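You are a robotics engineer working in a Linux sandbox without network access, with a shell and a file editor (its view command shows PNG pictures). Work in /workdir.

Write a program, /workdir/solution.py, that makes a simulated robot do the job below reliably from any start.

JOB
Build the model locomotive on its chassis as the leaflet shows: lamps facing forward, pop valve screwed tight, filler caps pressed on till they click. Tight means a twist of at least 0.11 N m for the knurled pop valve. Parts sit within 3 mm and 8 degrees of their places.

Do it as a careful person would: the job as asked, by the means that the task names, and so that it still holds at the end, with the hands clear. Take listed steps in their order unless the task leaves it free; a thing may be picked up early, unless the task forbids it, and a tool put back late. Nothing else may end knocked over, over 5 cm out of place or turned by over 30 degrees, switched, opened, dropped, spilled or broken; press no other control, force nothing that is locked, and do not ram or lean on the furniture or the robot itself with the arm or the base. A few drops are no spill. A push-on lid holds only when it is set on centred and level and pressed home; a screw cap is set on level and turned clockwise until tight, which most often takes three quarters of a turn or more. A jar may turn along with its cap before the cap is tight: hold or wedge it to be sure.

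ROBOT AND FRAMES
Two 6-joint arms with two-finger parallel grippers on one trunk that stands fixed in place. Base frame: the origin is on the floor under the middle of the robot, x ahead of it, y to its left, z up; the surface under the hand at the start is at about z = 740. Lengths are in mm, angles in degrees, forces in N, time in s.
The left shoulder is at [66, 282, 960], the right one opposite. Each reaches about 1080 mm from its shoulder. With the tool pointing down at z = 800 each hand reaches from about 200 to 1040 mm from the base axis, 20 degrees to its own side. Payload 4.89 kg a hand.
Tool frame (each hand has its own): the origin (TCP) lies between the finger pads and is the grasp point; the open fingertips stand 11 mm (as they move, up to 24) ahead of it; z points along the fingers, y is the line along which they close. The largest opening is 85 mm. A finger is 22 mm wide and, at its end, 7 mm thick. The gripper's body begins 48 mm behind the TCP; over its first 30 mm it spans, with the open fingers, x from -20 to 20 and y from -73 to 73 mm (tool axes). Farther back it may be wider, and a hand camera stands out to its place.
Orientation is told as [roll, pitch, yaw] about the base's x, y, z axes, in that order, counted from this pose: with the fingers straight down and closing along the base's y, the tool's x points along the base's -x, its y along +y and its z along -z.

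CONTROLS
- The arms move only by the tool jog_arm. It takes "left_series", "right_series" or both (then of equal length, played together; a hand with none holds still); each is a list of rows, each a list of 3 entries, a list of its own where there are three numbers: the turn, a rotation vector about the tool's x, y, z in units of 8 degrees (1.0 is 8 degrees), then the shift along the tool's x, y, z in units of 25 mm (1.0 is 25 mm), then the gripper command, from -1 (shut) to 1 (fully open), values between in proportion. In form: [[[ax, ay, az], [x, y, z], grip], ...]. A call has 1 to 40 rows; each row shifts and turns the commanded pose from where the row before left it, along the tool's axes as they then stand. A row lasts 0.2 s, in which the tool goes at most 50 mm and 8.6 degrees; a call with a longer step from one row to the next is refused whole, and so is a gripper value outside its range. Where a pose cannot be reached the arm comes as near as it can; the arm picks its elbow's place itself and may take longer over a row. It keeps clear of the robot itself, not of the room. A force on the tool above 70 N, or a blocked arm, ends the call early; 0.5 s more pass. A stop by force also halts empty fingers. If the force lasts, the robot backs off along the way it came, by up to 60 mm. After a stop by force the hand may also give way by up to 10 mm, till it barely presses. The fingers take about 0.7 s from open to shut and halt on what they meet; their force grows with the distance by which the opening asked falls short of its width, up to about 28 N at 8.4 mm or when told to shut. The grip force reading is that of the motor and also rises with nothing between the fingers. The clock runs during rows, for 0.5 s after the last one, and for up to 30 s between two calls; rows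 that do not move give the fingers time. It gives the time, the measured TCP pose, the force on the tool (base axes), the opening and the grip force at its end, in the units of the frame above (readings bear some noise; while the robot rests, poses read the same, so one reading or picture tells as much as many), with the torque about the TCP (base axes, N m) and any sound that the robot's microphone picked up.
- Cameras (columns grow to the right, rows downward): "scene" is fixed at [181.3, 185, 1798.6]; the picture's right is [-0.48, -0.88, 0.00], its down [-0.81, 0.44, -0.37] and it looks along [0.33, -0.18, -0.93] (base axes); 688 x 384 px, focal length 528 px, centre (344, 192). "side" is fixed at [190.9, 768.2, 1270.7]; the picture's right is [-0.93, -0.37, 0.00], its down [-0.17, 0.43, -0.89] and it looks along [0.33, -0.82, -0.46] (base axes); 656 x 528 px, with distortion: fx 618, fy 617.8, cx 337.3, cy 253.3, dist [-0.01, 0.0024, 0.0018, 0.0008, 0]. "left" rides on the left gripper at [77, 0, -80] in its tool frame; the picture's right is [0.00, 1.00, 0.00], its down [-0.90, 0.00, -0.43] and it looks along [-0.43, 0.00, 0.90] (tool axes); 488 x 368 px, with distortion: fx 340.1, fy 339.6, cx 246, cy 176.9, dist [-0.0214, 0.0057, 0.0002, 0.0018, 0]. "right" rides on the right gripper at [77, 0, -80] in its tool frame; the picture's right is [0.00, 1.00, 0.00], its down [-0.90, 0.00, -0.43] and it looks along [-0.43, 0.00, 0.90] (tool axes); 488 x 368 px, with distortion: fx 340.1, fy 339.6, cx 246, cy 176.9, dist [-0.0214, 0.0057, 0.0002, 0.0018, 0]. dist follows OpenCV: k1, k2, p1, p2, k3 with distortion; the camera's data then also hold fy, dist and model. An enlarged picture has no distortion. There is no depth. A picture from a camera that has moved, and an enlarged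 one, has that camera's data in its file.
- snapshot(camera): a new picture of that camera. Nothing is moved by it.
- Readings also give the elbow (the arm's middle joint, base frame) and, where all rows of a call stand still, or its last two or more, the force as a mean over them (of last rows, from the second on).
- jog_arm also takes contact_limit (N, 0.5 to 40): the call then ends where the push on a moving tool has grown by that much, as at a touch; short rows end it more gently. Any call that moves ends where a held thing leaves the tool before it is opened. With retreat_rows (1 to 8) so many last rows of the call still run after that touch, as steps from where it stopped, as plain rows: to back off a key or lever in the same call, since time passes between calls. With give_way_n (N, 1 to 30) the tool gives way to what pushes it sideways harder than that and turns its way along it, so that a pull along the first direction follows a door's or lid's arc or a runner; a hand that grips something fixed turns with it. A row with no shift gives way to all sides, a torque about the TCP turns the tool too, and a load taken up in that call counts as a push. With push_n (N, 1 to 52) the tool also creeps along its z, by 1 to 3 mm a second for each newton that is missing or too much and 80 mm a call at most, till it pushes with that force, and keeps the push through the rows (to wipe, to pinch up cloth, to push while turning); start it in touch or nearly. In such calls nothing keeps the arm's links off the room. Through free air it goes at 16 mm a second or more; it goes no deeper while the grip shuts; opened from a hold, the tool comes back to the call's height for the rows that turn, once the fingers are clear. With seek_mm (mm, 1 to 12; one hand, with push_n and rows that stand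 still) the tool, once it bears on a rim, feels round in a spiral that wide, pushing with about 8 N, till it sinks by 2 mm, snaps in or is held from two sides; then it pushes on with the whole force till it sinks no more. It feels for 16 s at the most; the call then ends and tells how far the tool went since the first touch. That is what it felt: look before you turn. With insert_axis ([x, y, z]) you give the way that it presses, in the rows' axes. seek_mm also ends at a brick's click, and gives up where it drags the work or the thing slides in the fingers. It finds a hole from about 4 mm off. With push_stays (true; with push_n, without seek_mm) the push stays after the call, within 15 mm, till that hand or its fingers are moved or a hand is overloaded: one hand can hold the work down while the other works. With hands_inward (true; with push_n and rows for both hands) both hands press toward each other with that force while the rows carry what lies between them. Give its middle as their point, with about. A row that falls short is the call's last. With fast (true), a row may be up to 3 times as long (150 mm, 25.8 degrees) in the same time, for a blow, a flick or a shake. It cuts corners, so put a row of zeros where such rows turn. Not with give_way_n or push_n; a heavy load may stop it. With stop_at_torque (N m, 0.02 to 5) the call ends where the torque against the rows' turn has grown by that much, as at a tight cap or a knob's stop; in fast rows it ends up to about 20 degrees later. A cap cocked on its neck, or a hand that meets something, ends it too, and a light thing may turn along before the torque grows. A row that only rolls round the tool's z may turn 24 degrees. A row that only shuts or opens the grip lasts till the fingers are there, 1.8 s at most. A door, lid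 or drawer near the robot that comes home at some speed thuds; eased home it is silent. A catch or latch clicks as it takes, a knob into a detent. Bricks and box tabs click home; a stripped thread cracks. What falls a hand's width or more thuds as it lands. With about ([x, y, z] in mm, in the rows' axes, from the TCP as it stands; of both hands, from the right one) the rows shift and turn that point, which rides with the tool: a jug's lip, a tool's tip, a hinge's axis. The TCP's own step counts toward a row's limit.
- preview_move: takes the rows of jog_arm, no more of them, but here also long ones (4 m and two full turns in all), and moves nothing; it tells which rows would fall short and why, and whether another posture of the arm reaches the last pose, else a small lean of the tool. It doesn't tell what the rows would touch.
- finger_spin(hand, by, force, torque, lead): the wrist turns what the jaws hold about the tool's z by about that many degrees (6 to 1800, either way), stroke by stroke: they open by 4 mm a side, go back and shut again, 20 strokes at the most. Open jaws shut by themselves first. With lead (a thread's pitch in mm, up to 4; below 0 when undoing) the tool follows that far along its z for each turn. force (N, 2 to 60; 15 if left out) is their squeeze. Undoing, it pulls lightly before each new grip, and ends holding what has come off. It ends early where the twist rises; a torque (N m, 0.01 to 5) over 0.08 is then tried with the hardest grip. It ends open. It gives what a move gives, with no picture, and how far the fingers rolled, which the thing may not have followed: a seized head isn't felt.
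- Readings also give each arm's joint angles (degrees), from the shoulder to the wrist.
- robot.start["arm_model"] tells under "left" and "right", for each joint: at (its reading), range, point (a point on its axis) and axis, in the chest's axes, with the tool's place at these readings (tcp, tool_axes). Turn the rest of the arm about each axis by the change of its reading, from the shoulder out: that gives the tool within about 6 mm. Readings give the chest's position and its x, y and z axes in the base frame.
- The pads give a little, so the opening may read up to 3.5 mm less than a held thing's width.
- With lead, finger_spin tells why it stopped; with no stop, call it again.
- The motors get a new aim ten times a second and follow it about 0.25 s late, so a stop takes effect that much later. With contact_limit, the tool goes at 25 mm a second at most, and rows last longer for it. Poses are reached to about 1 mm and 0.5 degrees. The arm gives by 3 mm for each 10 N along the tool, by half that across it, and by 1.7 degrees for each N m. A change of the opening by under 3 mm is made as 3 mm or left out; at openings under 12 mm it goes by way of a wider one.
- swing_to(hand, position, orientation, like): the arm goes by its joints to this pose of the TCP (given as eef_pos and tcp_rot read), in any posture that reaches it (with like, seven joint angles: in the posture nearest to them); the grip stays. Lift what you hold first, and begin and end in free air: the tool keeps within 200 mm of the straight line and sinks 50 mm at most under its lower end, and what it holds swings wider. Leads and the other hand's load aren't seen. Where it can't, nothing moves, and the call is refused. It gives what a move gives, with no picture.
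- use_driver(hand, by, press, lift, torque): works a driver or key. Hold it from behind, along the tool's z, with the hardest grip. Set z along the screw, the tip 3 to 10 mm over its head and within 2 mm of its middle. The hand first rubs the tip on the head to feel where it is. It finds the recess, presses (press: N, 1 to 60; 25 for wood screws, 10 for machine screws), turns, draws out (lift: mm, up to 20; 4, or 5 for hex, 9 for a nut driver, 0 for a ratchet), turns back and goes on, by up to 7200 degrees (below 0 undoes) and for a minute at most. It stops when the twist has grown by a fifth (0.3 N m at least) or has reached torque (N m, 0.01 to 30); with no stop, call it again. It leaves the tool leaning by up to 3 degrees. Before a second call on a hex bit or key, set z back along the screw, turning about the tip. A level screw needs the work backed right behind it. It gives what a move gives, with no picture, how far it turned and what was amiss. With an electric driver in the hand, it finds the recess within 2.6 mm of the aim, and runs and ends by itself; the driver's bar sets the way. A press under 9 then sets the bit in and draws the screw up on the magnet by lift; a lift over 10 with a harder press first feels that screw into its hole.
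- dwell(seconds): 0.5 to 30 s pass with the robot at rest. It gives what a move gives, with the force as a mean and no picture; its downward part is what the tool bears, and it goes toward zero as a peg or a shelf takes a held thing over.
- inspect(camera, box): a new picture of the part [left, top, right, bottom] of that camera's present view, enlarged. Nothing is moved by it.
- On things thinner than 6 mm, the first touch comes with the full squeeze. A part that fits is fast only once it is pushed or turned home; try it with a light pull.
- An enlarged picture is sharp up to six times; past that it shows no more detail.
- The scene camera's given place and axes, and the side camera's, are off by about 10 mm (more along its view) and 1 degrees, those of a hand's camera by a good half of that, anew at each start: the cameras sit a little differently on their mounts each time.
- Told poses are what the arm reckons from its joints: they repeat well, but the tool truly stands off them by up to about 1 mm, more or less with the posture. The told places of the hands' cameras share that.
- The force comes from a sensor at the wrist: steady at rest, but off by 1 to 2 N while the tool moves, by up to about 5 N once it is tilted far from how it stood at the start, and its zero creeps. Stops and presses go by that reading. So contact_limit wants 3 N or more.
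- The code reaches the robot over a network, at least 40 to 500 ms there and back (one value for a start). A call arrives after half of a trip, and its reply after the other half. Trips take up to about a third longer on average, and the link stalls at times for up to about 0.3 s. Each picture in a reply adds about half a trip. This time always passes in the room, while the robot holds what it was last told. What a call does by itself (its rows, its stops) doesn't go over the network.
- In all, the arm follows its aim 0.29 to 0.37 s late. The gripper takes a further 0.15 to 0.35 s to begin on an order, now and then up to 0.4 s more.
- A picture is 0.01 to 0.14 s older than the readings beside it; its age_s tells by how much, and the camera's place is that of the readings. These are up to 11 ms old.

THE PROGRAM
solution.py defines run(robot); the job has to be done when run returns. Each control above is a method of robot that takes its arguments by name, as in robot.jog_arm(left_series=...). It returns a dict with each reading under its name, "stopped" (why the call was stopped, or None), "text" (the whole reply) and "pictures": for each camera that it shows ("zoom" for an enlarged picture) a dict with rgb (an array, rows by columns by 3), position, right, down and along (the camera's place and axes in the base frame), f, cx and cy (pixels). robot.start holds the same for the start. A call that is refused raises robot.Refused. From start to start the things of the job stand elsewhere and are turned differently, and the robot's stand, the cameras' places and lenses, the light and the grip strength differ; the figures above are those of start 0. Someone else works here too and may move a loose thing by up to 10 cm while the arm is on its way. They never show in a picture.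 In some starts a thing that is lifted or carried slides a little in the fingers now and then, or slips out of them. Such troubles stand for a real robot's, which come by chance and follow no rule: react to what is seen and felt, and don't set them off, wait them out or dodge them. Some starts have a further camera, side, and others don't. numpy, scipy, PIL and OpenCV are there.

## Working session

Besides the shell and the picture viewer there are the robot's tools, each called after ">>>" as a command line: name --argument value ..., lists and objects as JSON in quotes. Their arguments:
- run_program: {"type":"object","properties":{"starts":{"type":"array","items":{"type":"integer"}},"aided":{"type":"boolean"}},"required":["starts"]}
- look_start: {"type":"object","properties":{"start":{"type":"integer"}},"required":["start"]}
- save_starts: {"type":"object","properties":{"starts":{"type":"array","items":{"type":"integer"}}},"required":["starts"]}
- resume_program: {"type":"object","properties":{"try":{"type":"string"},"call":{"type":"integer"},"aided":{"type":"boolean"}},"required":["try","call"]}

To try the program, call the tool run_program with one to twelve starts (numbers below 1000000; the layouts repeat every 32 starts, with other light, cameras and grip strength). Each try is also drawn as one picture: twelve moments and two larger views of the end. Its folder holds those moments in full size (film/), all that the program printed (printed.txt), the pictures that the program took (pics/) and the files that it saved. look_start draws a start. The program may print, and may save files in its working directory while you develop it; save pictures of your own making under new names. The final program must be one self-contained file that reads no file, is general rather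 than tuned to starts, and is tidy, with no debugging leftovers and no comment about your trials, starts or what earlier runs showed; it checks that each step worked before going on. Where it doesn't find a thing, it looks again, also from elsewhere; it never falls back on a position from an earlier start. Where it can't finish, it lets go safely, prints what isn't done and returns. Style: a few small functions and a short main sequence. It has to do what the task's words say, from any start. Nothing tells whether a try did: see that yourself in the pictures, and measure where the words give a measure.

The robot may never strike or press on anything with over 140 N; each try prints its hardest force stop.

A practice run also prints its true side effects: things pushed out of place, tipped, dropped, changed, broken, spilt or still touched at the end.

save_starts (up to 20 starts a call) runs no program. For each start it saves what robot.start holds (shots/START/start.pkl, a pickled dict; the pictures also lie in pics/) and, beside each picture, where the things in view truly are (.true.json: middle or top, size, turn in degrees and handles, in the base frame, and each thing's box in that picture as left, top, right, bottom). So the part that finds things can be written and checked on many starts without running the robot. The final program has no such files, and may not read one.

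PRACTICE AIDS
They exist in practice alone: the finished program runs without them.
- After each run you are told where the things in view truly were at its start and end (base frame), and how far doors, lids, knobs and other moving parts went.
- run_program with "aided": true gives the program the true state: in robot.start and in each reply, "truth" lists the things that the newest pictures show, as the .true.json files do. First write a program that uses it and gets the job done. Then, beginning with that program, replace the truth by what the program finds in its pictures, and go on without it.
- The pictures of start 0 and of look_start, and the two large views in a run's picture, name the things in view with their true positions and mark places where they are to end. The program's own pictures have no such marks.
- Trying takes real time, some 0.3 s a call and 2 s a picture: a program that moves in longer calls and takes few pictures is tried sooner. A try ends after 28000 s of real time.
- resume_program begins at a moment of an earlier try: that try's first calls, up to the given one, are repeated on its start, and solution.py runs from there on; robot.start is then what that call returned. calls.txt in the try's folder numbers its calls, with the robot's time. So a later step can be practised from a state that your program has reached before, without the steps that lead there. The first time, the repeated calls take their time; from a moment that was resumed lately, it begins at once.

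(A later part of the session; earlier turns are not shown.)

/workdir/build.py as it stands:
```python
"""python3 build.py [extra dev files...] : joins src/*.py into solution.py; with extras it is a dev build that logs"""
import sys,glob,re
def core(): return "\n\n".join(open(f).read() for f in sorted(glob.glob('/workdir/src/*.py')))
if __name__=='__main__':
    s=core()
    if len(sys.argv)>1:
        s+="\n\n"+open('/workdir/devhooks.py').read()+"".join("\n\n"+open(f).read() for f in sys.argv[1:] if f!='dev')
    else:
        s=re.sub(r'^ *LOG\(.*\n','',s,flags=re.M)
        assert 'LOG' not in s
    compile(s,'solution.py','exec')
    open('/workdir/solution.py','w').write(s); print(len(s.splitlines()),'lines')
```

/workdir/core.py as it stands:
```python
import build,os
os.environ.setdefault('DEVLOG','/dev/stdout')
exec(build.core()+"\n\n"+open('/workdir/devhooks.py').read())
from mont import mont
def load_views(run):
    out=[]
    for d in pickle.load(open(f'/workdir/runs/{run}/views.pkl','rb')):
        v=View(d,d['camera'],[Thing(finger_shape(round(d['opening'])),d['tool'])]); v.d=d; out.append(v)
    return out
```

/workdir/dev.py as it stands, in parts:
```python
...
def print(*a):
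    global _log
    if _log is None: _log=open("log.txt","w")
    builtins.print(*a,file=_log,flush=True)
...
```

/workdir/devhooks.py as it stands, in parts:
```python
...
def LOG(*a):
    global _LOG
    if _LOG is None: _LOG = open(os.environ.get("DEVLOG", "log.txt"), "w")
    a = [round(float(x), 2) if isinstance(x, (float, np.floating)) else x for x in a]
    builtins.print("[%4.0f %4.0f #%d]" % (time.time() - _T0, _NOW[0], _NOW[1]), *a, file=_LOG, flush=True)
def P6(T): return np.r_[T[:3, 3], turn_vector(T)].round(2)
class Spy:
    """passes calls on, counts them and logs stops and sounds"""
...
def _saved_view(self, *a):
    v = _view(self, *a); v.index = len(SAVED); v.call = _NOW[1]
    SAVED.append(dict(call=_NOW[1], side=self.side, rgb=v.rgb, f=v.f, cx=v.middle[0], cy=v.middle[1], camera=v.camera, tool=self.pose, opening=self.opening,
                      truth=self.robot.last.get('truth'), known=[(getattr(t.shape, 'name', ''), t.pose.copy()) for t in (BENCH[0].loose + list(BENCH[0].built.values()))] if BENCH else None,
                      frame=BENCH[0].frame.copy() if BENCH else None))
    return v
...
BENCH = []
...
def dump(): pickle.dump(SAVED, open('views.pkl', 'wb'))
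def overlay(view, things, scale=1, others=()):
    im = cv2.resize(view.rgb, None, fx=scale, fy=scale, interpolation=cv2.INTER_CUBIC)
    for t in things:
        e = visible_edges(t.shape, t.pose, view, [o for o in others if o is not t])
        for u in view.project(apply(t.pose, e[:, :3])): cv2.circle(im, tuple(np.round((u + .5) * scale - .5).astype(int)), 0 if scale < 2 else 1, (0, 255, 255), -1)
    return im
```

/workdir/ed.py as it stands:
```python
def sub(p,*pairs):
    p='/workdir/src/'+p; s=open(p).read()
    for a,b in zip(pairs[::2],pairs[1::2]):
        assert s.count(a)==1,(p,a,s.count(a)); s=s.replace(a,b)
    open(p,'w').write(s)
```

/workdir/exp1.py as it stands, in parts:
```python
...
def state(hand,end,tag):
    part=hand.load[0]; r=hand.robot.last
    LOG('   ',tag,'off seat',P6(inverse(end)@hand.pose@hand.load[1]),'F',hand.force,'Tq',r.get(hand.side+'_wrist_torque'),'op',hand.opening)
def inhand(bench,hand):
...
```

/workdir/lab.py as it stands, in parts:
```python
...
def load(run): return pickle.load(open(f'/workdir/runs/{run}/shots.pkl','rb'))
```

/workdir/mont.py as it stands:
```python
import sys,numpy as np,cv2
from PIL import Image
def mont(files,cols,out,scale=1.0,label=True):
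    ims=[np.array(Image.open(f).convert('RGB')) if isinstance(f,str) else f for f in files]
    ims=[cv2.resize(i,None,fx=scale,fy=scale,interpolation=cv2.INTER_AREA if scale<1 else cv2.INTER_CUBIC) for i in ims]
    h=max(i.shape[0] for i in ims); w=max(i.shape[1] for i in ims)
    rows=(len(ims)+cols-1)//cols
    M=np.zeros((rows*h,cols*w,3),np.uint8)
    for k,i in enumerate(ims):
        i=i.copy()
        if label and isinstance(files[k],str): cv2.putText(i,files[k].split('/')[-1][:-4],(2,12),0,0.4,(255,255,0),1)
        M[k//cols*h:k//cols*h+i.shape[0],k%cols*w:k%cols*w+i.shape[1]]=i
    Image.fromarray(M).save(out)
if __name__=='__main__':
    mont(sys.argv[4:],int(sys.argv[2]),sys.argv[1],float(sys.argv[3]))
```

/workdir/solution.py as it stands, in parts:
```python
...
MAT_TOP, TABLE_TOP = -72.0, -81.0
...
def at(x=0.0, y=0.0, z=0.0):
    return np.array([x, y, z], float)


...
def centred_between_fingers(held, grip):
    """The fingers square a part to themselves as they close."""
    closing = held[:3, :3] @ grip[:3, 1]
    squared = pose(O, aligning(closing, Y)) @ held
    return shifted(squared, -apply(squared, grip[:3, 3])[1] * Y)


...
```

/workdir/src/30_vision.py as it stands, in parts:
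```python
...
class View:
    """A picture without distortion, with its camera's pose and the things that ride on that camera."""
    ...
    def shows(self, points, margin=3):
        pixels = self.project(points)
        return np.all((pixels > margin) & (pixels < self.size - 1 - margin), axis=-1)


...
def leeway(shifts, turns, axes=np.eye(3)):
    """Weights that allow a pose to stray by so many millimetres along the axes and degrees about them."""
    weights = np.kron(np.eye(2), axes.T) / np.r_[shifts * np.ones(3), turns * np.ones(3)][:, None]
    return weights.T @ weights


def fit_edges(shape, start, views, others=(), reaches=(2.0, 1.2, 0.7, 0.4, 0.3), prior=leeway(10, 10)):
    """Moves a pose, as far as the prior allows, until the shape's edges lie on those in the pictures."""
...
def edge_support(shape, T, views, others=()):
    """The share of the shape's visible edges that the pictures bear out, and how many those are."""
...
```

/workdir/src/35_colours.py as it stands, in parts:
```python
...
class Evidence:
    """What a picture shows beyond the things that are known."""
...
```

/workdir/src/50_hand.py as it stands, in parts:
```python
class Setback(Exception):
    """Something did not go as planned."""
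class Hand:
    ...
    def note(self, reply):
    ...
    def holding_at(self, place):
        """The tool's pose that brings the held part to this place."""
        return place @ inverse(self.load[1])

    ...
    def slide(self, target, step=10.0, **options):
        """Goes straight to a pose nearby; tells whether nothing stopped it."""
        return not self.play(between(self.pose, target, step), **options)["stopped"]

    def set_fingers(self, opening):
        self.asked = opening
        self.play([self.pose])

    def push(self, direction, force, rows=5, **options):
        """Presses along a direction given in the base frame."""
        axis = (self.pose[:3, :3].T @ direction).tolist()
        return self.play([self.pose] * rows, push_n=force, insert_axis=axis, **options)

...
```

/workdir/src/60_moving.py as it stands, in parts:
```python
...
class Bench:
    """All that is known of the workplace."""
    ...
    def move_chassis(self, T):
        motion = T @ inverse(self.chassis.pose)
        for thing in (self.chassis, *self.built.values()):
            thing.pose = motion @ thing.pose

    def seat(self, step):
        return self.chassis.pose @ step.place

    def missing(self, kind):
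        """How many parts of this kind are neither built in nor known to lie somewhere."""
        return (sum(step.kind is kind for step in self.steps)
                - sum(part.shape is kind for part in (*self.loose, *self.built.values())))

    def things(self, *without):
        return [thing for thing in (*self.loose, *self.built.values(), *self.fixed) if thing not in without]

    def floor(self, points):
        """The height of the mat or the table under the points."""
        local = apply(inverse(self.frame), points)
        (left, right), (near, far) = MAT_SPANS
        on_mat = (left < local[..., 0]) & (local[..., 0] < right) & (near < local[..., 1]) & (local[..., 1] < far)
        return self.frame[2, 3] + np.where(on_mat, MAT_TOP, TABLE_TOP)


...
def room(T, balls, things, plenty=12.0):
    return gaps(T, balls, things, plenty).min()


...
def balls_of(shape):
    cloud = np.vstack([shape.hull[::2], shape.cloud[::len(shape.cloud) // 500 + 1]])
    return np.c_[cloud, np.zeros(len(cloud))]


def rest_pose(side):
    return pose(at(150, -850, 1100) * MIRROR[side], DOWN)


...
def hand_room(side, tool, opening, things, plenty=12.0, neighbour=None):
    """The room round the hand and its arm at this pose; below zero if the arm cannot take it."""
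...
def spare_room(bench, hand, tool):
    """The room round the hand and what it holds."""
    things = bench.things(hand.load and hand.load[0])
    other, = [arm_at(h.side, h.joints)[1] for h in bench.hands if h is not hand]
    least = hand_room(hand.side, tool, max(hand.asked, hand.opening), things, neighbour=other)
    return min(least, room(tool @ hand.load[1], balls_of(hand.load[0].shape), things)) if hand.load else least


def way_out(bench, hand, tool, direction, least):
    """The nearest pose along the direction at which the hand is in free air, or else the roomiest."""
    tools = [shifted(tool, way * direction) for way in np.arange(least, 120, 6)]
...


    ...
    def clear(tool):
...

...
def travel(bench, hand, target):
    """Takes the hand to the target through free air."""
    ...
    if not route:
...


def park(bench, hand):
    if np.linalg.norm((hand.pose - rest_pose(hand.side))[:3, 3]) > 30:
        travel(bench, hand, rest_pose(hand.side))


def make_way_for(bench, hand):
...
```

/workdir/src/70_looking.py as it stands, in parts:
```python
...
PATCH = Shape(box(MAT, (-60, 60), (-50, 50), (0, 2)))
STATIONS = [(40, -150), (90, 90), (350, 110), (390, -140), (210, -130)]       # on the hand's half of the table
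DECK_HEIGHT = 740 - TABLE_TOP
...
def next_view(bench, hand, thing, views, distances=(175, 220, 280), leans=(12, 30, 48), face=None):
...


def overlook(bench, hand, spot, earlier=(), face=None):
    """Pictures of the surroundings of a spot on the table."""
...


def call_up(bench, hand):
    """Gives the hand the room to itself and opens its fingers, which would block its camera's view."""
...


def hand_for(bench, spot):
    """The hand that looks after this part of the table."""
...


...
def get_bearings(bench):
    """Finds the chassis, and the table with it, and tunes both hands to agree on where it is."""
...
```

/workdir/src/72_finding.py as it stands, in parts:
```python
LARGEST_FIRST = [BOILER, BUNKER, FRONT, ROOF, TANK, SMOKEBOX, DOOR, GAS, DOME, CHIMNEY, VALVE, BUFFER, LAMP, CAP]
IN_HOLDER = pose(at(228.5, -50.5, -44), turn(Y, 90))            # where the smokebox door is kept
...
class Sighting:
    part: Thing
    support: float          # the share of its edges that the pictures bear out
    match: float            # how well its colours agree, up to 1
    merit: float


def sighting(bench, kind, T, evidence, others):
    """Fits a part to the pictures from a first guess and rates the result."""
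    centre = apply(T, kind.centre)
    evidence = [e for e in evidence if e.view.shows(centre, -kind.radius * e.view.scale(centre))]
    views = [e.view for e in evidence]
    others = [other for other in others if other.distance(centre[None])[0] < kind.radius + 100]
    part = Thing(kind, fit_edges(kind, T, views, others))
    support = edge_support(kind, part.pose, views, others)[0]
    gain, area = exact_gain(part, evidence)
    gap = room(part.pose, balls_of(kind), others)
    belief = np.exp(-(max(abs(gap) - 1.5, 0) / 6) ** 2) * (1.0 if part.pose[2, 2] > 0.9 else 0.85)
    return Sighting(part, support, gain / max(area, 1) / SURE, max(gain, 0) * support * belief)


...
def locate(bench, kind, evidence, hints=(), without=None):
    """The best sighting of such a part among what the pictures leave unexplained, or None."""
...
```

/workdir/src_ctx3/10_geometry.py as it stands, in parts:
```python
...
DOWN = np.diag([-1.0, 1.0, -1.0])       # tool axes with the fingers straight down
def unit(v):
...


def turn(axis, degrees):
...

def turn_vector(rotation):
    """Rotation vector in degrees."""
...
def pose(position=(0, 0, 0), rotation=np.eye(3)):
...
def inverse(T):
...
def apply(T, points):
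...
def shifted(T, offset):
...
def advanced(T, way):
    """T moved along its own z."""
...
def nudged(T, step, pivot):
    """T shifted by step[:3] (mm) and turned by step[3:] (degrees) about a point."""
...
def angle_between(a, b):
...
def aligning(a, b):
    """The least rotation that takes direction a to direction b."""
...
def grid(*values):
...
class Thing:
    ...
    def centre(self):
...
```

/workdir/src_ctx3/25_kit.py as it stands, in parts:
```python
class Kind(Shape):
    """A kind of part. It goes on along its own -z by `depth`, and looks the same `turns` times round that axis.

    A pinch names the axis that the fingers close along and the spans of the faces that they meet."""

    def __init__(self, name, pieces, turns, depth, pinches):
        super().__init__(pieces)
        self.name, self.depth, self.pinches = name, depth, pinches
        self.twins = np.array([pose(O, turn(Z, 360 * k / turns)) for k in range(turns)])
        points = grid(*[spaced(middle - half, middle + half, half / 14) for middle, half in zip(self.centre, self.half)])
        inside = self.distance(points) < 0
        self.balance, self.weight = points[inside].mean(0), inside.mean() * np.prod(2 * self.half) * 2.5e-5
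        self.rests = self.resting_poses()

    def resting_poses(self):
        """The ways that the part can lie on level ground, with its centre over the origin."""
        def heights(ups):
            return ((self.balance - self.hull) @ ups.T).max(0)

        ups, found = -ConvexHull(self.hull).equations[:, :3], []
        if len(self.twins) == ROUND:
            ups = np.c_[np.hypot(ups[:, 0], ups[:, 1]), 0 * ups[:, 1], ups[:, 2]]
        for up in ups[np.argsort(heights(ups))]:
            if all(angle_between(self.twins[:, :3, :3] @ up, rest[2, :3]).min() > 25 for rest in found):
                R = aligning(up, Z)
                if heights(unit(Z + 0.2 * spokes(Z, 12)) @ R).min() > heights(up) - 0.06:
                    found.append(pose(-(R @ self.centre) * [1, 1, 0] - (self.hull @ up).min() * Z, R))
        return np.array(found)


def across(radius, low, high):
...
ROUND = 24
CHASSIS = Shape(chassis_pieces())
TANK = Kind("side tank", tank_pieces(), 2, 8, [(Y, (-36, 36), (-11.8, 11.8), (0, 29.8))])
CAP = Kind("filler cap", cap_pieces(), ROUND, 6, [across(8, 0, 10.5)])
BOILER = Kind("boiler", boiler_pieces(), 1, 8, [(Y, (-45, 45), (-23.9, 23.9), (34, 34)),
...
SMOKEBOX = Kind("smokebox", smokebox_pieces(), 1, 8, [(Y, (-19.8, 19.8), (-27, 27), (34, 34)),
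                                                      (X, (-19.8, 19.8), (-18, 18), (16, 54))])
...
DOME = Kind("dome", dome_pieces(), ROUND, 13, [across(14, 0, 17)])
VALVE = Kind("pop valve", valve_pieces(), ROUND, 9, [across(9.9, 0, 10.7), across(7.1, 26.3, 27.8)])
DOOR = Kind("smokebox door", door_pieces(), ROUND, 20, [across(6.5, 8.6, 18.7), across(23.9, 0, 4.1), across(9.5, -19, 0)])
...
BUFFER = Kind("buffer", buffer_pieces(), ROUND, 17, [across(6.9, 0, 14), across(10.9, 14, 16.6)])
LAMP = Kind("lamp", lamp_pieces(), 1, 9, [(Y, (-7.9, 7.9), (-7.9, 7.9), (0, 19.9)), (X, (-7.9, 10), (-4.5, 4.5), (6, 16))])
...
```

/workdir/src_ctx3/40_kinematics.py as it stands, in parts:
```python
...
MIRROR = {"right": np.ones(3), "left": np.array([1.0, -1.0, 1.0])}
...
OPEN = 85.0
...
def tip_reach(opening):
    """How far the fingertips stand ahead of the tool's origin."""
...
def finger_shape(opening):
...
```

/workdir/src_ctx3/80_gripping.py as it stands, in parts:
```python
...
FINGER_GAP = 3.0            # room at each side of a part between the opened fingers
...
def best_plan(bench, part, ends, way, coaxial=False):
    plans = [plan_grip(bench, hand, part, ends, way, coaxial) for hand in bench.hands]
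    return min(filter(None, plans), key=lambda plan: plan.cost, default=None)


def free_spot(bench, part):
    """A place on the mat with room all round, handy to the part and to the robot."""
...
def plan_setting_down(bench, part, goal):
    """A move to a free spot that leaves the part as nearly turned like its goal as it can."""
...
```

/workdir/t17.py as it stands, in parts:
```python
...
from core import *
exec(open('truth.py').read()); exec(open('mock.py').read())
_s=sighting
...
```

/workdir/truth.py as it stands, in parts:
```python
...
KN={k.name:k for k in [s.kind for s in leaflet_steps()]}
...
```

```bash
cd /workdir; export OMP_NUM_THREADS=1 OPENBLAS_NUM_THREADS=1; python3 - <<'EOF'
from ed import sub
sub('70_looking.py','STATIONS = [(40, -150), (90, 90), (350, 110), (390, -140), (210, -130)]       #','STATIONS = [(90, -150), (70, 90), (350, 110), (370, -140)]       #')
sub('72_finding.py','max(gain, 0) * support * belief','max(gain, 0) * support ** 2 * belief',
'''    merit: float

''','''    merit: float

    @property
    def likely(self):
        return self.support > 0.42 and self.match > 0.1

''',
'''LARGEST_FIRST =''','''# ---------------------------------------------------------------- keeping track of the loose parts

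LARGEST_FIRST =''')
open('src/72_finding.py','a').write('''

def enter_parts(bench, kinds, evidence, hints=()):
    """Adds the missing parts that the pictures show to the loose ones, the clearest cases first."""
    for needed in (0.66, 0.0):
        for kind in kinds:
            while bench.missing(kind):
                found = locate(bench, kind, evidence, [part.pose for part in hints if part.shape is kind])
                LOG("  survey", needed, kind.name, *([found.support, found.match, P6(inverse(bench.frame) @ found.part.pose).round()] if found else []))
                if not found or not found.likely or found.support < needed:
                    break
                bench.loose.append(found.part)
                for each in evidence:
                    each.add(found.part)


def survey(bench):
    """Looks over the whole table, never twice from the same places, and finds all loose parts anew."""
    evidence = []
    for hand in sorted(bench.hands, key=lambda hand: is_parked(hand)):
        for x, y in STATIONS + bench.rng.uniform(-1, 1, (len(STATIONS), 2)) * (50 if bench.loose else 0):
            spot = apply(bench.frame, at(MIRROR[hand.side][1] * x, y, MAT_TOP + 5))
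            views = overlook(bench, call_up(bench, hand), spot, face=bench.frame[:3, :3] @ at(0, y / 500, 1))
            evidence += [Evidence(view, bench.things(*bench.loose), hand.cast) for view in views]
    earlier, bench.loose = bench.loose, []
    enter_parts(bench, LARGEST_FIRST, evidence, earlier)


def look_around(bench, part):
    """Searches for a lost part round the place where it was last known to be."""
    spot, evidence = at(*part.centre[:2], bench.floor(part.centre) + 5), []
    hand = hand_for(bench, spot)
    for _ in range(2):
        views = overlook(bench, hand, spot, [each.view for each in evidence[:1]])
        evidence += [Evidence(view, bench.things(), hand.cast) for view in views]
    enter_parts(bench, [part.shape], evidence, [part])


def examine(bench, part):
    """Looks closely at a part from two sides or more and corrects its pose; tells whether it is there."""
    hand, kind, evidence = hand_for(bench, part.centre), part.shape, []
    while len(evidence) < 5:
        front = part.pose[:3, 0] if kind in (LAMP, SMOKEBOX) and part.pose[2, 0] > -0.5 else None
        view = next_view(bench, hand, part, [each.view for each in evidence], face=front if evidence else None)
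        evidence.append(Evidence(view, bench.things(part), hand.cast))
        if len(evidence) == 1:
            continue
        found = locate(bench, kind, evidence, [part.pose], part)
        LOG("  examined", kind.name, hand.side, view.index, *([found.support, found.match, P6(inverse(part.pose) @ found.part.pose).round(1)] if found else []))
        if not found or not found.likely:
            if not found or found.support < 0.25 or len(evidence) > 2:
                return False
            continue
        part.pose = found.part.pose
        whole = [each.view for each in evidence if each.view.shows(apply(part.pose, kind.hull)).all()]
        if len(whole) > 1 and (front is None or angle_between(front, part.pose[:3, 0]) < 30):
            return True
    return False


def find_part(bench, kind):
    """A loose part of this kind, just examined."""
    for _ in range(5):
        while bench.lost:
            look_around(bench, bench.lost.pop())
        if bench.missing(kind):
            survey(bench)
        for part in [part for part in bench.loose if part.shape is kind][:1]:
            if examine(bench, part):
                return part
            bench.lose(part)
    raise Setback(f"no {kind.name} was found")
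''')
sub('60_moving.py','''def park(bench, hand):
    if np.linalg.norm((hand.pose - rest_pose(hand.side))[:3, 3]) > 30:
''','''def is_parked(hand):
    return np.linalg.norm((hand.pose - rest_pose(hand.side))[:3, 3]) < 30


def park(bench, hand):
    if not is_parked(hand):
''','''    def things(self, *without):''','''    def lose(self, part):
        self.loose.remove(part)
        self.lost.append(part)

    def things(self, *without):''')
sub('25_kit.py','''    A pinch names the axis that the fingers close along and the spans of the faces that they meet."""

    def __init__(self, name, pieces, turns, depth, pinches):
        super().__init__(pieces)
        self.name, self.depth, self.pinches = name, depth, pinches
''','''    A pinch names the axis that the fingers close along and the spans of the faces that they meet.
    The last `proud` millimetres take pressing or screwing."""

    def __init__(self, name, pieces, turns, depth, pinches, proud=0.0):
        super().__init__(pieces)
        self.name, self.depth, self.pinches, self.proud = name, depth, pinches, proud
''','[across(8, 0, 10.5)])','[across(8, 0, 10.5)], proud=2.0)','across(7.1, 26.3, 27.8)])','across(7.1, 26.3, 27.8)], proud=4.5)')
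sub('80_gripping.py','''    return min(filter(None, plans), key=lambda plan: plan.cost, default=None)''',
'''    return min(filter(None, plans), key=lambda plan: plan.cost + 0.3 * is_parked(plan.hand), default=None)''')
EOF
cat > src/85_handling.py <<'EOF'
# ---------------------------------------------------------------- handling parts

def take(bench, plan, part):
    """Grips the part and lifts it clear."""
    hand, kind = plan.hand, part.shape
    LOG("  plan", hand.side, "cost", plan.cost, "w", plan.width, "grip", plan.grip[:3, 3], "leans", [angle_between((T @ plan.grip)[:3, 2], -Z).round() for T in (plan.start, plan.end)])
    make_way_for(bench, hand)
    hand.set_fingers(min(plan.width + 2 * FINGER_GAP, OPEN))
    tool = plan.start @ plan.grip
    above = way_out(bench, hand, tool, -tool[:3, 2], 30)
    travel(bench, hand, advanced(above, -8))
    hand.slide(above, 4.0)
    start = last_look(bench, hand, part) @ plan.start
    tool = start @ plan.grip
    hand.slide(advanced(tool, -20), 8.0)
    if not hand.slide(tool, 5.0, contact_limit=6):
        if np.linalg.norm((hand.pose - tool)[:3, 3]) > 2:
            raise Setback(f"the fingers met something on their way to the {kind.name}")
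        hand.slide(advanced(hand.pose, -2))
    hand.set_fingers(0)
    LOG("  gripped", kind.name, "opening", hand.opening, "of", plan.width, "miss", P6(inverse(tool) @ hand.pose), "F", hand.force)
    if not -4 < hand.opening - plan.width < 2:
        raise Setback(f"the fingers did not close on the {kind.name}")
    hand.load, hand.width = (part, centred_between_fingers(inverse(hand.pose) @ start, plan.grip)), hand.opening
    if abs(start[2, 2]) < 0.15 and start[2, 3] > bench.floor(start[:3, 3]) + 25 and kind in (DOOR, BUFFER):
        hand.slide(shifted(hand.pose, (kind.depth + 4) * start[:3, 2]), 4.0)          # out of the hole that it sticks in
    hand.slide(way_out(bench, hand, hand.pose, Z, 12), 5.0)


def last_look(bench, hand, part):
    """Makes sure that the part still lies under the fingers; returns the small motion that corrects its pose."""
    view, others = hand.view(apply(part.pose, part.shape.hull)), bench.things(part)
    T = fit_edges(part.shape, part.pose, [view], others, prior=leeway([1.5, 1.5, 0.3], [0.5, 0.5, 1.5]))
    support, count = edge_support(part.shape, T, [view], others)
    LOG("  last look", view.index, support, count, P6(T @ inverse(part.pose))[3:], apply(T, part.shape.centre) - part.centre)
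    if count > 25 and support < 0.3:
        raise Setback(f"the {part.shape.name} is no longer where it was")
    motion, part.pose = T @ inverse(part.pose), T
    return motion


def centred_between_fingers(held, grip):
    """The fingers square a part to themselves as they close."""
    closing = held[:3, :3] @ grip[:3, 1]
    squared = pose(O, aligning(closing, Y)) @ held
    return shifted(squared, -apply(squared, grip[:3, 3])[1] * Y)


def check_grip(bench, hand):
    """Looks how the part sits in the fingers, for it may have slid."""
    part, axes = hand.load[0], hand.pose[:3, :3]
    view, others = hand.view(apply(part.pose, part.shape.hull)), bench.things(part)

    def fitted(T, prior):
        T = fit_edges(part.shape, T, [view], others, prior=prior)
        return T, edge_support(part.shape, T, [view], others)[0]

    T, support = fitted(part.pose, leeway([0.5, 0.15, 0.5], [0.7, 1.5, 0.7], axes))
    LOG("  in hand", view.index, support, (apply(T, part.shape.centre) - part.centre) @ axes, turn_vector(T @ inverse(part.pose)) @ axes)
    if support < 0.55 or np.linalg.norm(apply(T, part.shape.centre) - part.centre) > 1.5:
        sinking, pads = unit(axes[2, 1] * axes[:, 1] - Z), apply(hand.pose, (tip_reach(hand.opening) - 6) * Z)
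        prior = leeway([4, 0.15, 0.7], [0.7, 8, 0.7], np.c_[sinking, axes[:, 1], np.cross(sinking, axes[:, 1])])
        guesses = [nudged(part.pose, np.r_[way * sinking, angle * axes[:, 1]], pads)
                   for way, angle in grid((0, 3, 6, 10), (0, -8, 8, -18, 18))]
        slid, slid_support = max((fitted(guess, prior) for guess in guesses), key=lambda fit: fit[1])
        LOG("  slid?", slid_support, (apply(slid, part.shape.centre) - part.centre) @ axes, turn_vector(slid @ inverse(part.pose)) @ axes)
        if slid_support > support + 0.04:
            T, support = slid, slid_support
    if support > 0.35:
        hand.load, part.pose = (part, inverse(hand.pose) @ T), T


def carry_over(bench, hand, end, way, height):
    """Brings the held part to this height over its place."""
    above = way_out(bench, hand, hand.holding_at(end), way, height + 8)
    travel(bench, hand, shifted(above, 6 * way))
    hand.slide(above, 3.0)
    check_grip(bench, hand)
    if hand_room(hand.side, hand.holding_at(end), hand.opening, bench.things(hand.load[0])) < -1:
        raise Setback(f"the {hand.load[0].shape.name} has slid too far in the fingers")


def let_go(bench, hand, way=Z):
    """Opens the fingers and backs the hand out into free air."""
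    hand.load = None
    hand.set_fingers(min(hand.opening + 2 * FINGER_GAP, OPEN))
    back = -hand.pose[:3, 2]

    def roominess(direction):
        return sum(min(spare_room(bench, hand, shifted(hand.pose, far * direction)), 2.5) for far in (3, 7, 12, 18, 26, 40))

    direction = max((back, way, Z, unit(back + way), unit(back + Z)), key=roominess)
    hand.slide(way_out(bench, hand, hand.pose, direction, 30), 6.0)


def set_down(bench, hand, end):
    """Lowers the held part on to the mat and lets it go."""
    carry_over(bench, hand, end, Z, 4)
    hand.slide(hand.holding_at(shifted(end, 6 * Z)), 5.0, contact_limit=5)
    hand.slide(hand.holding_at(shifted(end, -6 * Z)), 2.0, contact_limit=3)
    let_go(bench, hand)


def put_aside(bench, hand):
    """Sets the held part down on a free spot, turned as near as can be to the way it is held."""
    part = hand.load[0]
    spot, things = free_spot(bench, part), bench.things(part)
    up = part.pose[2, :3]
    rest = min((rest @ twin for rest in part.shape.rests for twin in part.shape.twins), key=lambda T: -T[2, :3] @ up)
    hanging = pose(O, part.pose[:3, :3]) @ pose(-part.shape.centre)
    ends = [pose(spot + lift * Z, turn(Z, yaw)) @ T for lift in (0, 5, 10, 20) for yaw in range(0, 360, 30)
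            for T in (rest, shifted(hanging, -apply(hanging, part.shape.hull)[:, 2].min() * Z))]
    set_down(bench, hand, max(ends, key=lambda T: min(hand_room(hand.side, hand.holding_at(T), hand.opening + 6, things), 1)))


def rearrange(bench, part, goal):
    """Moves a part that cannot go straight to its place to where it is handier, or else a neighbour that hems it in."""
    def gap(other):
        return room(part.pose, balls_of(part.shape), [other], 60.0)

    for thing in [part, *sorted((other for other in bench.loose if other is not part and gap(other) < 60), key=gap)]:
        if thing is not part and not examine(bench, thing):
            return bench.lose(thing)
        plan = plan_setting_down(bench, thing, goal if thing is part else pose())
        if plan:
            take(bench, plan, thing)
            return set_down(bench, plan.hand, plan.end)
    raise Setback(f"the {part.shape.name} cannot be gripped where it lies")


def recover(bench):
    """Leaves both hands empty and in free air."""
    for hand in bench.hands:
        if hand.holds:
            try:
                hand.slide(way_out(bench, hand, hand.pose, Z, 0), 5.0, contact_limit=10)
                put_aside(bench, hand)
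            except Setback as setback:
                print(f"Could not set the part down neatly: {setback}.")
        if hand.load:
            bench.lose(hand.load[0])
        if hand.load or spare_room(bench, hand, hand.pose) < 9:
            let_go(bench, hand)
EOF
cat > src/90_building.py <<'EOF'
# ---------------------------------------------------------------- building

TIGHT = 0.15                # N m, safely over the 0.11 that the pop valve needs


def find_seat(bench, hand, step):
    """The step's place as the hand's camera sees it from here; the chassis may have crept."""
    chassis, others = bench.chassis, bench.things(bench.chassis)
    view = hand.view(apply(bench.seat(step), grid(*[(-55, 55)] * 2, (-30, 10))))
    T = fit_edges(CHASSIS, chassis.pose, [view], others, prior=leeway([1.5, 1.5, 0.01], [0.01, 0.01, 0.4]))
    support, count = edge_support(CHASSIS, T, [view], others)
    LOG("  chassis", view.index, support, count, (apply(T, step.place[:3, 3]) - bench.seat(step)[:3, 3]), P6(inverse(bench.frame) @ T))
    if support > 0.4 and count > 40:
        bench.move_chassis(T)
    return bench.seat(step)


def insert(bench, plan, step):
    """Sets the held part on its place, feeling for it if need be, until it has sunk home."""
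    hand, kind, way = plan.hand, step.kind, plan.way
    twin, part = inverse(bench.seat(step)) @ plan.end, hand.load[0]

    def height():
        LOG("    off seat", P6(inverse(end) @ part.pose), "F", hand.force, "op", hand.opening)
        return (part.pose - end)[:3, 3] @ way - kind.proud

    for _ in range(3):
        carry_over(bench, hand, bench.seat(step) @ twin, way, kind.depth)
        end = find_seat(bench, hand, step) @ twin
        hand.slide(hand.holding_at(shifted(end, (kind.depth + 4) * way)), 5.0, contact_limit=5)
        hand.slide(hand.holding_at(shifted(end, -3 * way)), 2.0, contact_limit=4)
        if height() > 1.2:
            hand.push(-way, 8, rows=8)
        if height() > 2:
            hand.push(-way, 12, seek_mm=4)
        if height() <= 2:
            return
        hand.slide(shifted(hand.pose, (kind.depth + 4) * way), 4.0)
    raise Setback(f"the {kind.name} would not go on")


def screw_tight(hand):
    """Turns the held valve clockwise until it has twice refused to go further."""
    top, refusals = hand.pose[2, 3], 0
    hand.load = None
    for _ in range(8):
        reply = hand.note(hand.robot.finger_spin(hand=hand.side, by=720, torque=TIGHT, lead=1.5))
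        refusals = refusals + 1 if "rose to the torque" in reply["text"] else 0
        LOG("  sunk", top - hand.pose[2, 3], hand.force)
        if refusals == 2:
            return
    raise Setback("the pop valve does not come tight")


def press_home(bench, hand, cap):
    """Presses a cap down with the shut fingertips until it clicks."""
    over = apply(cap.pose, cap.shape.hull[:, 2].max() * Z) + (tip_reach(0) + 10) * Z
    tools = [pose(over, turn(Z, yaw) @ DOWN) for yaw in range(0, 360, 15)]
    tool = max(tools, key=lambda T: min(hand_room(hand.side, advanced(T, 10), 0, bench.things(cap)), 8)
               - np.linalg.norm(turn_vector(T @ inverse(hand.pose))) / 100)
    hand.set_fingers(0)
    travel(bench, hand, advanced(tool, -8))
    hand.slide(advanced(tool, 4), 3.0)
    hand.slide(advanced(tool, 14), 2.0, contact_limit=4)
    clicked = any("snap" in hand.push(-Z, force, rows=10)["text"] for force in (32, 45))
    LOG("  pressed", clicked, (inverse(tool) @ hand.pose)[:3, 3] - [0, 0, 10], hand.force)
    hand.slide(advanced(tool, -25))
    if not clicked:
        raise Setback("the filler cap did not click")


def in_place(bench, step, part):
    """Whether the part, as last seen, sits well within the job's tolerances."""
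    offsets = inverse(bench.seat(step) @ step.kind.twins) if False else np.linalg.inv(bench.seat(step) @ step.kind.twins) @ part.pose
    shift = np.linalg.norm(apply(offsets[0], step.kind.centre) - step.kind.centre)
    angle = min(np.linalg.norm(turn_vector(offset)) for offset in offsets) if len(offsets) < ROUND else angle_between(offsets[0][:3, 2], Z)
    LOG("  in place?", step.kind.name, apply(offsets[0], step.kind.centre) - step.kind.centre, angle)
    return shift < 2.5 and angle < 7


def attempt(bench, step):
    """Finds the step's part and puts it on, or else makes it easier to get at."""
    kind, goal = step.kind, bench.seat(step)
    part = find_part(bench, kind)
    plan = best_plan(bench, part, goal @ kind.twins, goal[:3, 2], coaxial=kind is VALVE)
    if not plan:
        return rearrange(bench, part, goal)
    take(bench, plan, part)
    insert(bench, plan, step)
    if kind is VALVE:
        screw_tight(plan.hand)
    part.pose = bench.seat(step) @ inverse(goal) @ plan.end
    let_go(bench, plan.hand, plan.way)
    if kind is CAP:
        press_home(bench, plan.hand, part)
    if not examine(bench, part):
        return bench.lose(part)
    if in_place(bench, step, part):
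        bench.loose.remove(part)
        bench.built[step] = part


def carry_out(bench, step):
    for _ in range(10):
        LOG("=====", step.kind.name)
        try:
            attempt(bench, step)
        except (Setback, bench.robot.Refused) as setback:
            print(f"Trying again: {setback}.")
            LOG("SETBACK", setback)
            recover(bench)
        if step in bench.built:
            return
    raise Setback(f"the {step.kind.name} could not be put on")


def run(robot):
    bench = Bench(robot)
    try:
        get_bearings(bench)
        survey(bench)
        for step in bench.steps:
            carry_out(bench, step)
        for hand in bench.hands:
            park(bench, hand)
    except (Setback, robot.Refused) as setback:
        print(f"Stopped: {setback}.")
    undone = [step.kind.name for step in bench.steps if step not in bench.built]
    print("Not done: " + ", ".join(undone) + "." if undone else "The locomotive is built.")
EOF
sed -i 's/offsets = inverse(bench.seat(step) @ step.kind.twins) if False else np.linalg.inv/offsets = np.linalg.inv/' src/90_building.py
cat >> devhooks.py <<'EOF'
_run = run
def run(robot):
    try: _run(Spy(robot))
    except Exception: LOG(traceback.format_exc())
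    dump()
EOF
python3 - <<'EOF'
p='/workdir/devhooks.py'; s=open(p).read()
s=s.replace("""for t in (BENCH[0].loose + list(BENCH[0].built.values()))] if BENCH else None,
                      frame=BENCH[0].frame.copy() if BENCH else None))""","""for t in (BENCH[0].loose + list(BENCH[0].built.values()))], nloose=len(BENCH[0].loose),
                      frame=BENCH[0].frame.copy(), chassis=BENCH[0].chassis.pose.copy(), cast=self.cast, held=self.load and self.load[0].shape.name, by=traceback.extract_stack()[-4:-1][::-1].__repr__().count('overlook') and 'overlook' or [f.name for f in traceback.extract_stack()[-5:-1]]))""")
s=s.replace("rgb=v.rgb,","jpg=cv2.imencode('.png', v.rgb, [cv2.IMWRITE_PNG_COMPRESSION, 1])[1],")
open(p,'w').write(s)
p='/workdir/core.py'; s=open(p).read()
s=s.replace("""        v=View(d,""","""        if 'jpg' in d: d['rgb']=cv2.imdecode(d['jpg'],1)
        v=View(d,""")
open(p,'w').write(s)
EOF
python3 build.py dev; df -h /workdir | tail -1; du -sh runs
```

```text
1874 lines
/dev/vda        252G  2.0G   80G   3% /
445M	runs
```

>>> run_program --starts '[0]'

```text
start 0: the program ran to its end; ended at 714 s after 399 calls; force stops 0; side effects: none; picture: runs/015_start0/film.png
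truly, at the start (base frame, mm): side tank middle [558.0, 347.0, 758.0], turned 45.0 degrees; side tank middle [379.0, 60.0, 765.0], turned 110.0 degrees; green boiler middle [656.0, 249.0, 785.0], turned -83.0 degrees; black smokebox middle [630.0, -283.0, 786.0], turned -90.0 degrees; smokebox door middle [416.0, -85.0, 768.0], turned -74.0 degrees; copper capped chimney middle [642.0, -351.0, 772.0], turned 22.0 degrees; brass dome middle [571.0, -464.0, 755.0], turned 88.0 degrees; red gas tank middle [352.0, -155.0, 751.0], turned -88.0 degrees; cab front middle [533.0, 142.0, 797.0], turned -90.0 degrees; coal bunker middle [533.0, 227.0, 797.0], turned -90.0 degrees; cab roof middle [425.0, -472.0, 753.0], turned 78.0 degrees; front buffer middle [406.0, -35.0, 756.0], turned -40.0 degrees; white head lamp middle [624.0, 125.0, 761.0], turned 171.0 degrees; front buffer middle [465.0, -161.0, 757.0], turned -5.0 degrees; white head lamp middle [660.0, -96.0, 761.0], turned 59.0 degrees; tank filler cap middle [501.0, 60.0, 755.0], turned -154.0 degrees
truly, at the end (base frame, mm): side tank middle [619.0, -80.0, 839.0], turned -90.0 degrees; side tank middle [541.0, -80.0, 839.0], turned 90.0 degrees; green boiler middle [656.0, 249.0, 785.0], turned -82.0 degrees; black smokebox middle [630.0, -283.0, 786.0], turned -90.0 degrees; smokebox door middle [416.0, -85.0, 768.0], turned -74.0 degrees; copper capped chimney middle [642.0, -351.0, 772.0], turned 22.0 degrees; brass dome middle [571.0, -464.0, 755.0], turned 88.0 degrees; red gas tank middle [352.0, -155.0, 751.0], turned -88.0 degrees; cab front middle [533.0, 142.0, 797.0], turned -90.0 degrees; coal bunker middle [533.0, 227.0, 797.0], turned -90.0 degrees; cab roof middle [425.0, -472.0, 753.0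], turned 78.0 degrees; front buffer middle [406.0, -35.0, 756.0], turned -40.0 degrees; white head lamp middle [624.0, 125.0, 761.0], turned 171.0 degrees; front buffer middle [465.0, -161.0, 757.0], turned -5.0 degrees; tank filler cap middle [501.0, 60.0, 755.0], turned -154.0 degrees; tank filler cap middle [567.0, -381.0, 757.0], turned 91.0 degrees
Stopped: the filler cap could not be put on.
Not done: filler cap, filler cap, boiler, smokebox, chimney, dome, pop valve, smokebox door, gas tank, coal bunker, cab front, cab roof, buffer, buffer, lamp, lamp.
```

```bash
cd /workdir; W=200 ./L 015 | head -150
```

```text
5#0 spotted [(array([607.72, -85.15, 821. , -0. , -0. , -90.39]), (0.88)), (array([577.31, -74.29, 821. , 0. , 0. , -89.51]), (0.92)), (array([805.37, 161.81, 821. , -0. , -0. , -159.14]), (0.08)), (a
13#5 chassis 0.91 [-0.11 0.34 -4.73 -0.52 0.01 -0.48]
17#8 chassis 0.78 [2.83 4.54 -0.52 -0.51 0.37 0.05]
22#11 chassis 0.82 [7.46 2.65 -1.27 0.35 0.29 0.02]
26#14 chassis 0.85 [2.56 2.38 -1.43 0.45 0.14 -0.26]
32#17 chassis 0.73 [-0.82 0.54 3.02 1.96 -0.43 0.22]
36#20 chassis 0.8 [1.1 1.7 -1.46 -0.51 0.06 0.01]
38#20 calibration right [-2.86 0.38 -5.71 -0.41 -0.09 -0.29 1.52 -4.15 5.57 0.28 -0.12] 0.43 [579.18 -78.33 821.83 0. -0. -89.71]
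46#25 chassis 0.9 [4.82 -2.9 5.13 -0.62 -0.1 -0.34]
50#28 chassis 0.75 [3.98 3.04 -0.27 2.69 -0.57 -0.01]
54#31 chassis 0.84 [-4.5 9.67 -5.13 0.31 -0.17 0.15]
57#34 chassis 0.8 [-1.28 8.58 -1.99 0.23 -0.24 -0.04]
61#37 chassis 0.77 [-1.34 -0.24 0.82 -0.31 0.01 -0.03]
65#40 chassis 0.89 [-3.52 -0.68 1.19 -0.37 0.35 -0.15]
66#40 calibration left [3.93 -0.97 6.77 -0.26 0.13 0.12 2.84 3.26 -6.1 -0.08 -0.33] 0.37 [579.14 -79.91 820.86 0. -0. -90.13]
113#90 survey 0.66 boiler 0.76 0.86 [-328. 78. -71. 1. -0. 7.]
117#90 survey 0.66 coal bunker 0.4 0.76 [-142. -195. -73. 13. -17. 109.]
119#90 survey 0.66 cab front 0.71 0.86 [-222. -46. -71. 0. 0. -0.]
121#90 survey 0.66 cab roof 0.76 0.8 [391. -156. -76. -1. 7. -12.]
122#90 survey 0.66 side tank 0.83 0.93 [-427. -20. -79. -0. -0. -45.]
123#90 survey 0.66 side tank 0.69 0.91 [-142. -196. -73. 2. 22. -159.]
126#90 survey 0.66 smokebox 0.59 0.55 [203. 49. -72. -1. 1. -1.]
126#90 survey 0.66 smokebox door 0.68 0.48 [5. -164. -52. -74. -12. -150.]
127#90 survey 0.66 gas tank 0.67 0.68 [74. -206. -71. 72. 62. -62.]
128#90 survey 0.66 dome 0.62 0.95 [384. -9. -80. -1. -2. 48.]
129#90 survey 0.66 chimney 0.3 0.5 [203. 67. -40. 120. 3. -16.]
130#90 survey 0.66 pop valve 0.79 0.89 [30. -96. -71. -0. 1. 87.]
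131#90 survey 0.66 buffer 0.7 0.5 [-46. -174. -64. -86. -19. -87.]
132#90 survey 0.66 buffer 0.68 0.47 [81. -115. -65. -63. -52. -75.]
133#90 survey 0.66 lamp 0.66 0.78 [15. 75. -71. 4. 16. 148.]
134#90 survey 0.66 lamp 0.61 0.32 [-204. 46. -71. 1. -1. -97.]
135#90 survey 0.66 filler cap 0.36 1.0 [383. -13. -66. -71. 127. -28.]
137#90 survey 0.0 coal bunker 0.65 0.8 [-308. -45. -71. 0. 0. -0.]
139#90 survey 0.0 smokebox 0.6 0.55 [202. 49. -72. 0. 1. -0.]
140#90 survey 0.0 dome 0.62 0.94 [384. -10. -80. -1. -1. 20.]
140#90 survey 0.0 chimney 0.66 0.27 [272. 61. -72. 0. -1. 29.]
141#90 survey 0.0 lamp 0.61 0.32 [-204. 46. -71. 1. -1. -97.]
142#90 survey 0.0 filler cap 0.76 0.86 [-27. -96. -60. 25. 178. 1.]
143#90 survey 0.0 filler cap 0.73 0.89 [-140. -79. -60. 173. 43. 1.]
143#90 ===== side tank
158#98 examined side tank left 45 0.81 0.91 [0.2 -0.4 -1.7 -0.4 -0.5 -180. ]
158#98 plan left cost 1.22 w 23.6 grip [-0. 0. 30.13] leans [(1.0), (0.0)]
164#104 last look 46 0.91 198 [-0.01 -0.04 -0.03] [0.23 0.33 0.04]
166#107 gripped side tank opening 23.9 of 23.6 miss [-0.02 0.14 0.51 -0.2 -0.02 -0.03] F [-0.7 0.3 0.1]
174#112 in hand 47 0.78 [-0.18 -0.01 -0.16] [-0.02 0.03 -0.09]
175#113 chassis 48 0.71 86 [-0.22 -0.24 0. ] [0.18 -0.23 0. -0. -0. -0.08]
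179#115 off seat [0.18 0.39 -0.18 0.29 0.33 0.11] F [-1.1 -0.8 0.5] op 23.9
179#115 off seat [0.18 0.39 -0.18 0.29 0.33 0.11] F [-1.1 -0.8 0.5] op 23.9
179#115 off seat [0.18 0.39 -0.18 0.29 0.33 0.11] F [-1.1 -0.8 0.5] op 23.9
190#124 examined side tank left 50 0.83 0.99 [0.4 0.2 0.4 -0.2 -0.3 179.7]
190#124 in place? side tank [0.38 0.08 0.4 ] 0.35
190#124 ===== side tank
196#130 examined side tank left 52 0.9 0.96 [-0.9 -0. -0.5 -1.4 0.9 -179.6]
196#130 plan left cost 1.32 w 23.6 grip [-0. 0. 30.13] leans [(15.0), (0.0)]
199#135 last look 53 0.84 198 [0. 0.01 0.28] [-0.02 -0.09 -0.01]
202#138 gripped side tank opening 23.9 of 23.6 miss [0.31 0.25 0.25 0.06 -0.15 -0.07] F [-1.8 -0.9 0.5]
208#143 in hand 54 0.72 [0.03 -0.02 -0.02] [-0.13 -0.12 0.01]
209#144 chassis 55 0.59 51 [0.36 0.16 0. ] [0.04 0.13 0. -0. -0. -0.11]
211#146 off seat [-0.08 0.63 7.37 0.01 0.11 -0.07] F [-0.6 0.2 -0.8] op 23.9
213#147 off seat [-0.24 0.48 0.17 -0.09 0.21 -0.07] F [-1.5 0.5 4.8] op 23.9
213#147 off seat [-0.24 0.48 0.17 -0.09 0.21 -0.07] F [-1.5 0.5 4.8] op 23.9
224#156 examined side tank left 57 0.87 0.99 [-0.2 0.1 0. 0.2 0. -0.6]
224#156 in place? side tank [-0.16 0.01 0.02] 0.65
224#156 ===== filler cap
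232#162 examined filler cap left 59 0.66 0.91 [0.2 0.8 0.4 0.7 0.7 -2. ]
233#162 plan right cost 6.75 w 16.0 grip [15.02 0. -16.02] leans [(30.0), (60.0)]
243#170 last look 60 0.65 80 [-0.03 -0.01 -0. ] [-0.88 0.12 -0.06]
246#173 gripped filler cap opening 16.1 of 16.0 miss [0.6 -0.39 0.26 -0.23 -0.32 0.18] F [-1.8 3.3 -1.5]
254#178 in hand 61 0.43 [0.02 0.02 0.01] [0. -0.09 -0. ]
254#178 slid? 0.46 [0.31 -0.01 -1.1 ] [-0. -4.33 0. ]
259#182 ===== filler cap
266#189 examined filler cap right 63 0.73 0.91 [0.1 2.8 11.2 -178.8 8. 1.5]
267#189 plan right cost 1.74 w 16.0 grip [20.1 0. 5.25] leans [(1.0), (0.0)]
274#195 last look 64 0.78 77 [-0. 0. -0.03] [-0.63 0.1 -0.01]
276#198 gripped filler cap opening 16.1 of 16.0 miss [0.18 0.36 -0.28 0.2 -0.04 -0.05] F [0.7 -0.2 -0.2]
283#203 in hand 65 0.58 [-0.49 0.04 -0.39] [0. 0.37 0.06]
288#207 ===== filler cap
293#214 examined filler cap right 67 0.74 0.92 [-0.2 -0.1 -0.5 -0.5 -1.1 -0.6]
294#214 plan right cost 1.74 w 16.0 grip [20.1 0. 5.25] leans [(1.0), (0.0)]
298#219 last look 68 0.78 75 [-0. -0.01 0.08] [0.12 -0.15 -0.01]
300#222 gripped filler cap opening 15.6 of 16.0 miss [-0.28 0.78 0.06 -0.1 -0.15 -0.05] F [0.4 0.1 0.2]
305#227 in hand 69 0.7 [-0.01 0.02 0.03] [-0. 0.07 -0.03]
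310#231 ===== filler cap
314#238 examined filler cap right 71 0.74 0.9 [-0.2 -0.4 0. -0.5 -0.8 -0.1]
315#238 plan right cost 1.74 w 16.0 grip [20.1 0. 5.25] leans [(1.0), (0.0)]
319#243 last look 72 0.77 75 [-0. -0. 0.11] [0.09 0.08 -0. ]
321#246 gripped filler cap opening 15.6 of 16.0 miss [0.91 0.17 0.16 0.19 -0.25 -0.26] F [0.6 0.2 0. ]
325#251 in hand 73 0.67 [0.11 0.02 0.13] [0. -0.2 0.05]
330#255 ===== filler cap
334#262 examined filler cap right 75 0.75 0.93 [0.6 -0.5 0.3 0.6 -1. 7.2]
335#262 plan right cost 1.74 w 16.0 grip [20.1 0. 5.25] leans [(1.0), (0.0)]
339#267 last look 76 0.76 76 [-0. -0. 0.07] [-0.04 0.2 -0.01]
341#270 gripped filler cap opening 16.1 of 16.0 miss [0.62 -0.1 -0.37 -0.1 -0.03 0.07] F [0.5 0.1 -0.3]
345#275 in hand 77 0.67 [-0.25 0.04 -0.18] [0. 0.17 0.04]
350#279 ===== filler cap
354#286 examined filler cap right 79 0.75 0.94 [0.5 -0.1 0.3 -0.6 -2.8 0.1]
355#286 plan right cost 1.78 w 16.0 grip [20.1 0. 5.25] leans [(3.0), (0.0)]
358#291 last look 80 0.74 75 [-0. 0.02 0.06] [0.15 -0.04 -0.01]
360#294 gripped filler cap opening 16.1 of 16.0 miss [0.46 -0.14 0.45 0.18 -0.18 -0.32] F [0.3 0.3 -0.2]
363#299 in hand 81 0.66 [0.11 0.03 0.12] [0. 0.04 0.12]
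368#303 ===== filler cap
371#310 examined filler cap right 83 0.74 0.92 [0.1 -1.8 0.7 0.2 -0.8 0.4]
372#310 plan right cost 1.74 w 16.0 grip [20.1 0. 5.25] leans [(1.0), (0.0)]
375#315 last look 84 0.77 75 [-0. 0. 0.14] [0.24 0.11 -0. ]
377#318 gripped filler cap opening 15.6 of 16.0 miss [0.44 0.47 0.13 -0. -0.16 -0.21] F [0.6 0.1 0.1]
380#323 in hand 85 0.69 [0.08 0.02 0.11] [0. -0.08 0.05]
384#327 ===== filler cap
388#334 examined filler cap right 87 0.74 0.95 [0.1 0.2 0. -0.4 -2.9 -0. ]
389#334 plan right cost 1.78 w 16.0 grip [20.1 0. 5.25] leans [(3.0), (0.0)]
392#339 last look 88 0.76 75 [-0. 0.02 0.09] [0.05 -0.05 -0.01]
394#342 gripped filler cap opening 15.6 of 16.0 miss [0.46 0.35 -0.01 0.1 -0.22 -0.05] F [0.5 0.5 0. ]
397#347 in hand 89 0.67 [0.03 0.04 0.05] [0. 0.05 0.11]
402#351 ===== filler cap
406#358 examined filler cap right 91 0.76 0.94 [0.6 -0.2 0.7 -2.2 -1.7 93.2]
406#358 plan right cost 1.76 w 16.0 grip [20.1 0. 5.25] leans [(3.0), (0.0)]
410#363 last look 92 0.73 75 [-0. 0.02 0.04] [0.03 0.14 -0.01]
412#366 gripped filler cap opening 15.6 of 16.0 miss [-0.26 0.12 0.04 -0.2 -0.41 0.1 ] F [0.5 0.6 0. ]
416#371 in hand 93 0.65 [-0.08 0.06 -0.06] [0. 0.06 0.06]
420#375 ===== filler cap
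424#382 examined filler cap right 95 0.73 0.95 [-0.1 -0. -0. -2.5 -1.5 90.4]
424#382 plan right cost 1.75 w 16.0 grip [20.1 0. 5.25] leans [(3.0), (0.0)]
427#387 last look 96 0.73 75 [-0. 0.01 0.17] [-0.27 0.07 -0.02]
429#390 gripped filler cap opening 16.1 of 16.0 miss [-0.26 0.32 0.19 -0.3 -0.07 0.05] F [0.6 0.3 -0.6]
432#395 in hand 97 0.72 [-0.06 0.03 0.01] [0. 0.08 0.09]
```

```bash
cd /workdir; export OMP_NUM_THREADS=1 OPENBLAS_NUM_THREADS=1; cat > vw.py <<'EOF'
"""vw.py RUN idx... : pictures (with O=1 overlays of known parts) """
import sys
from core import *
exec(open('truth.py').read())
import glob
run=sorted(glob.glob('runs/'+sys.argv[1]+'*'))[-1]; D=pickle.load(open(run+'/views.pkl','rb')); ims=[]
for i in sys.argv[2:]:
    d=D[int(i)]
    if 'jpg' in d: d['rgb']=cv2.imdecode(d['jpg'],1)
    v=View(d,d['camera'],[Thing(finger_shape(round(d['opening'])),d['tool'])])
    th=[Thing(KN[n],T) for n,T in d['known']]+([Thing(CHASSIS,d['chassis'])] if 'chassis' in d else [])
    im=overlay(v,[t for t in th if v.shows(t.centre,-200)],1,th) if os.environ.get('O') else v.rgb.copy()
    cv2.putText(im,i,(2,14),0,0.5,(255,255,0),1); ims.append(im)
mont(ims,int(os.environ.get('C',4)),'v/a.png',float(os.environ.get('S',0.8)))
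EOF
python3 vw.py 015 58 59 60 61 62 63 66 67; cp v/a.png v/b.png; python3 vw.py 013 26 27 33 34
```

```text
(no output)
```

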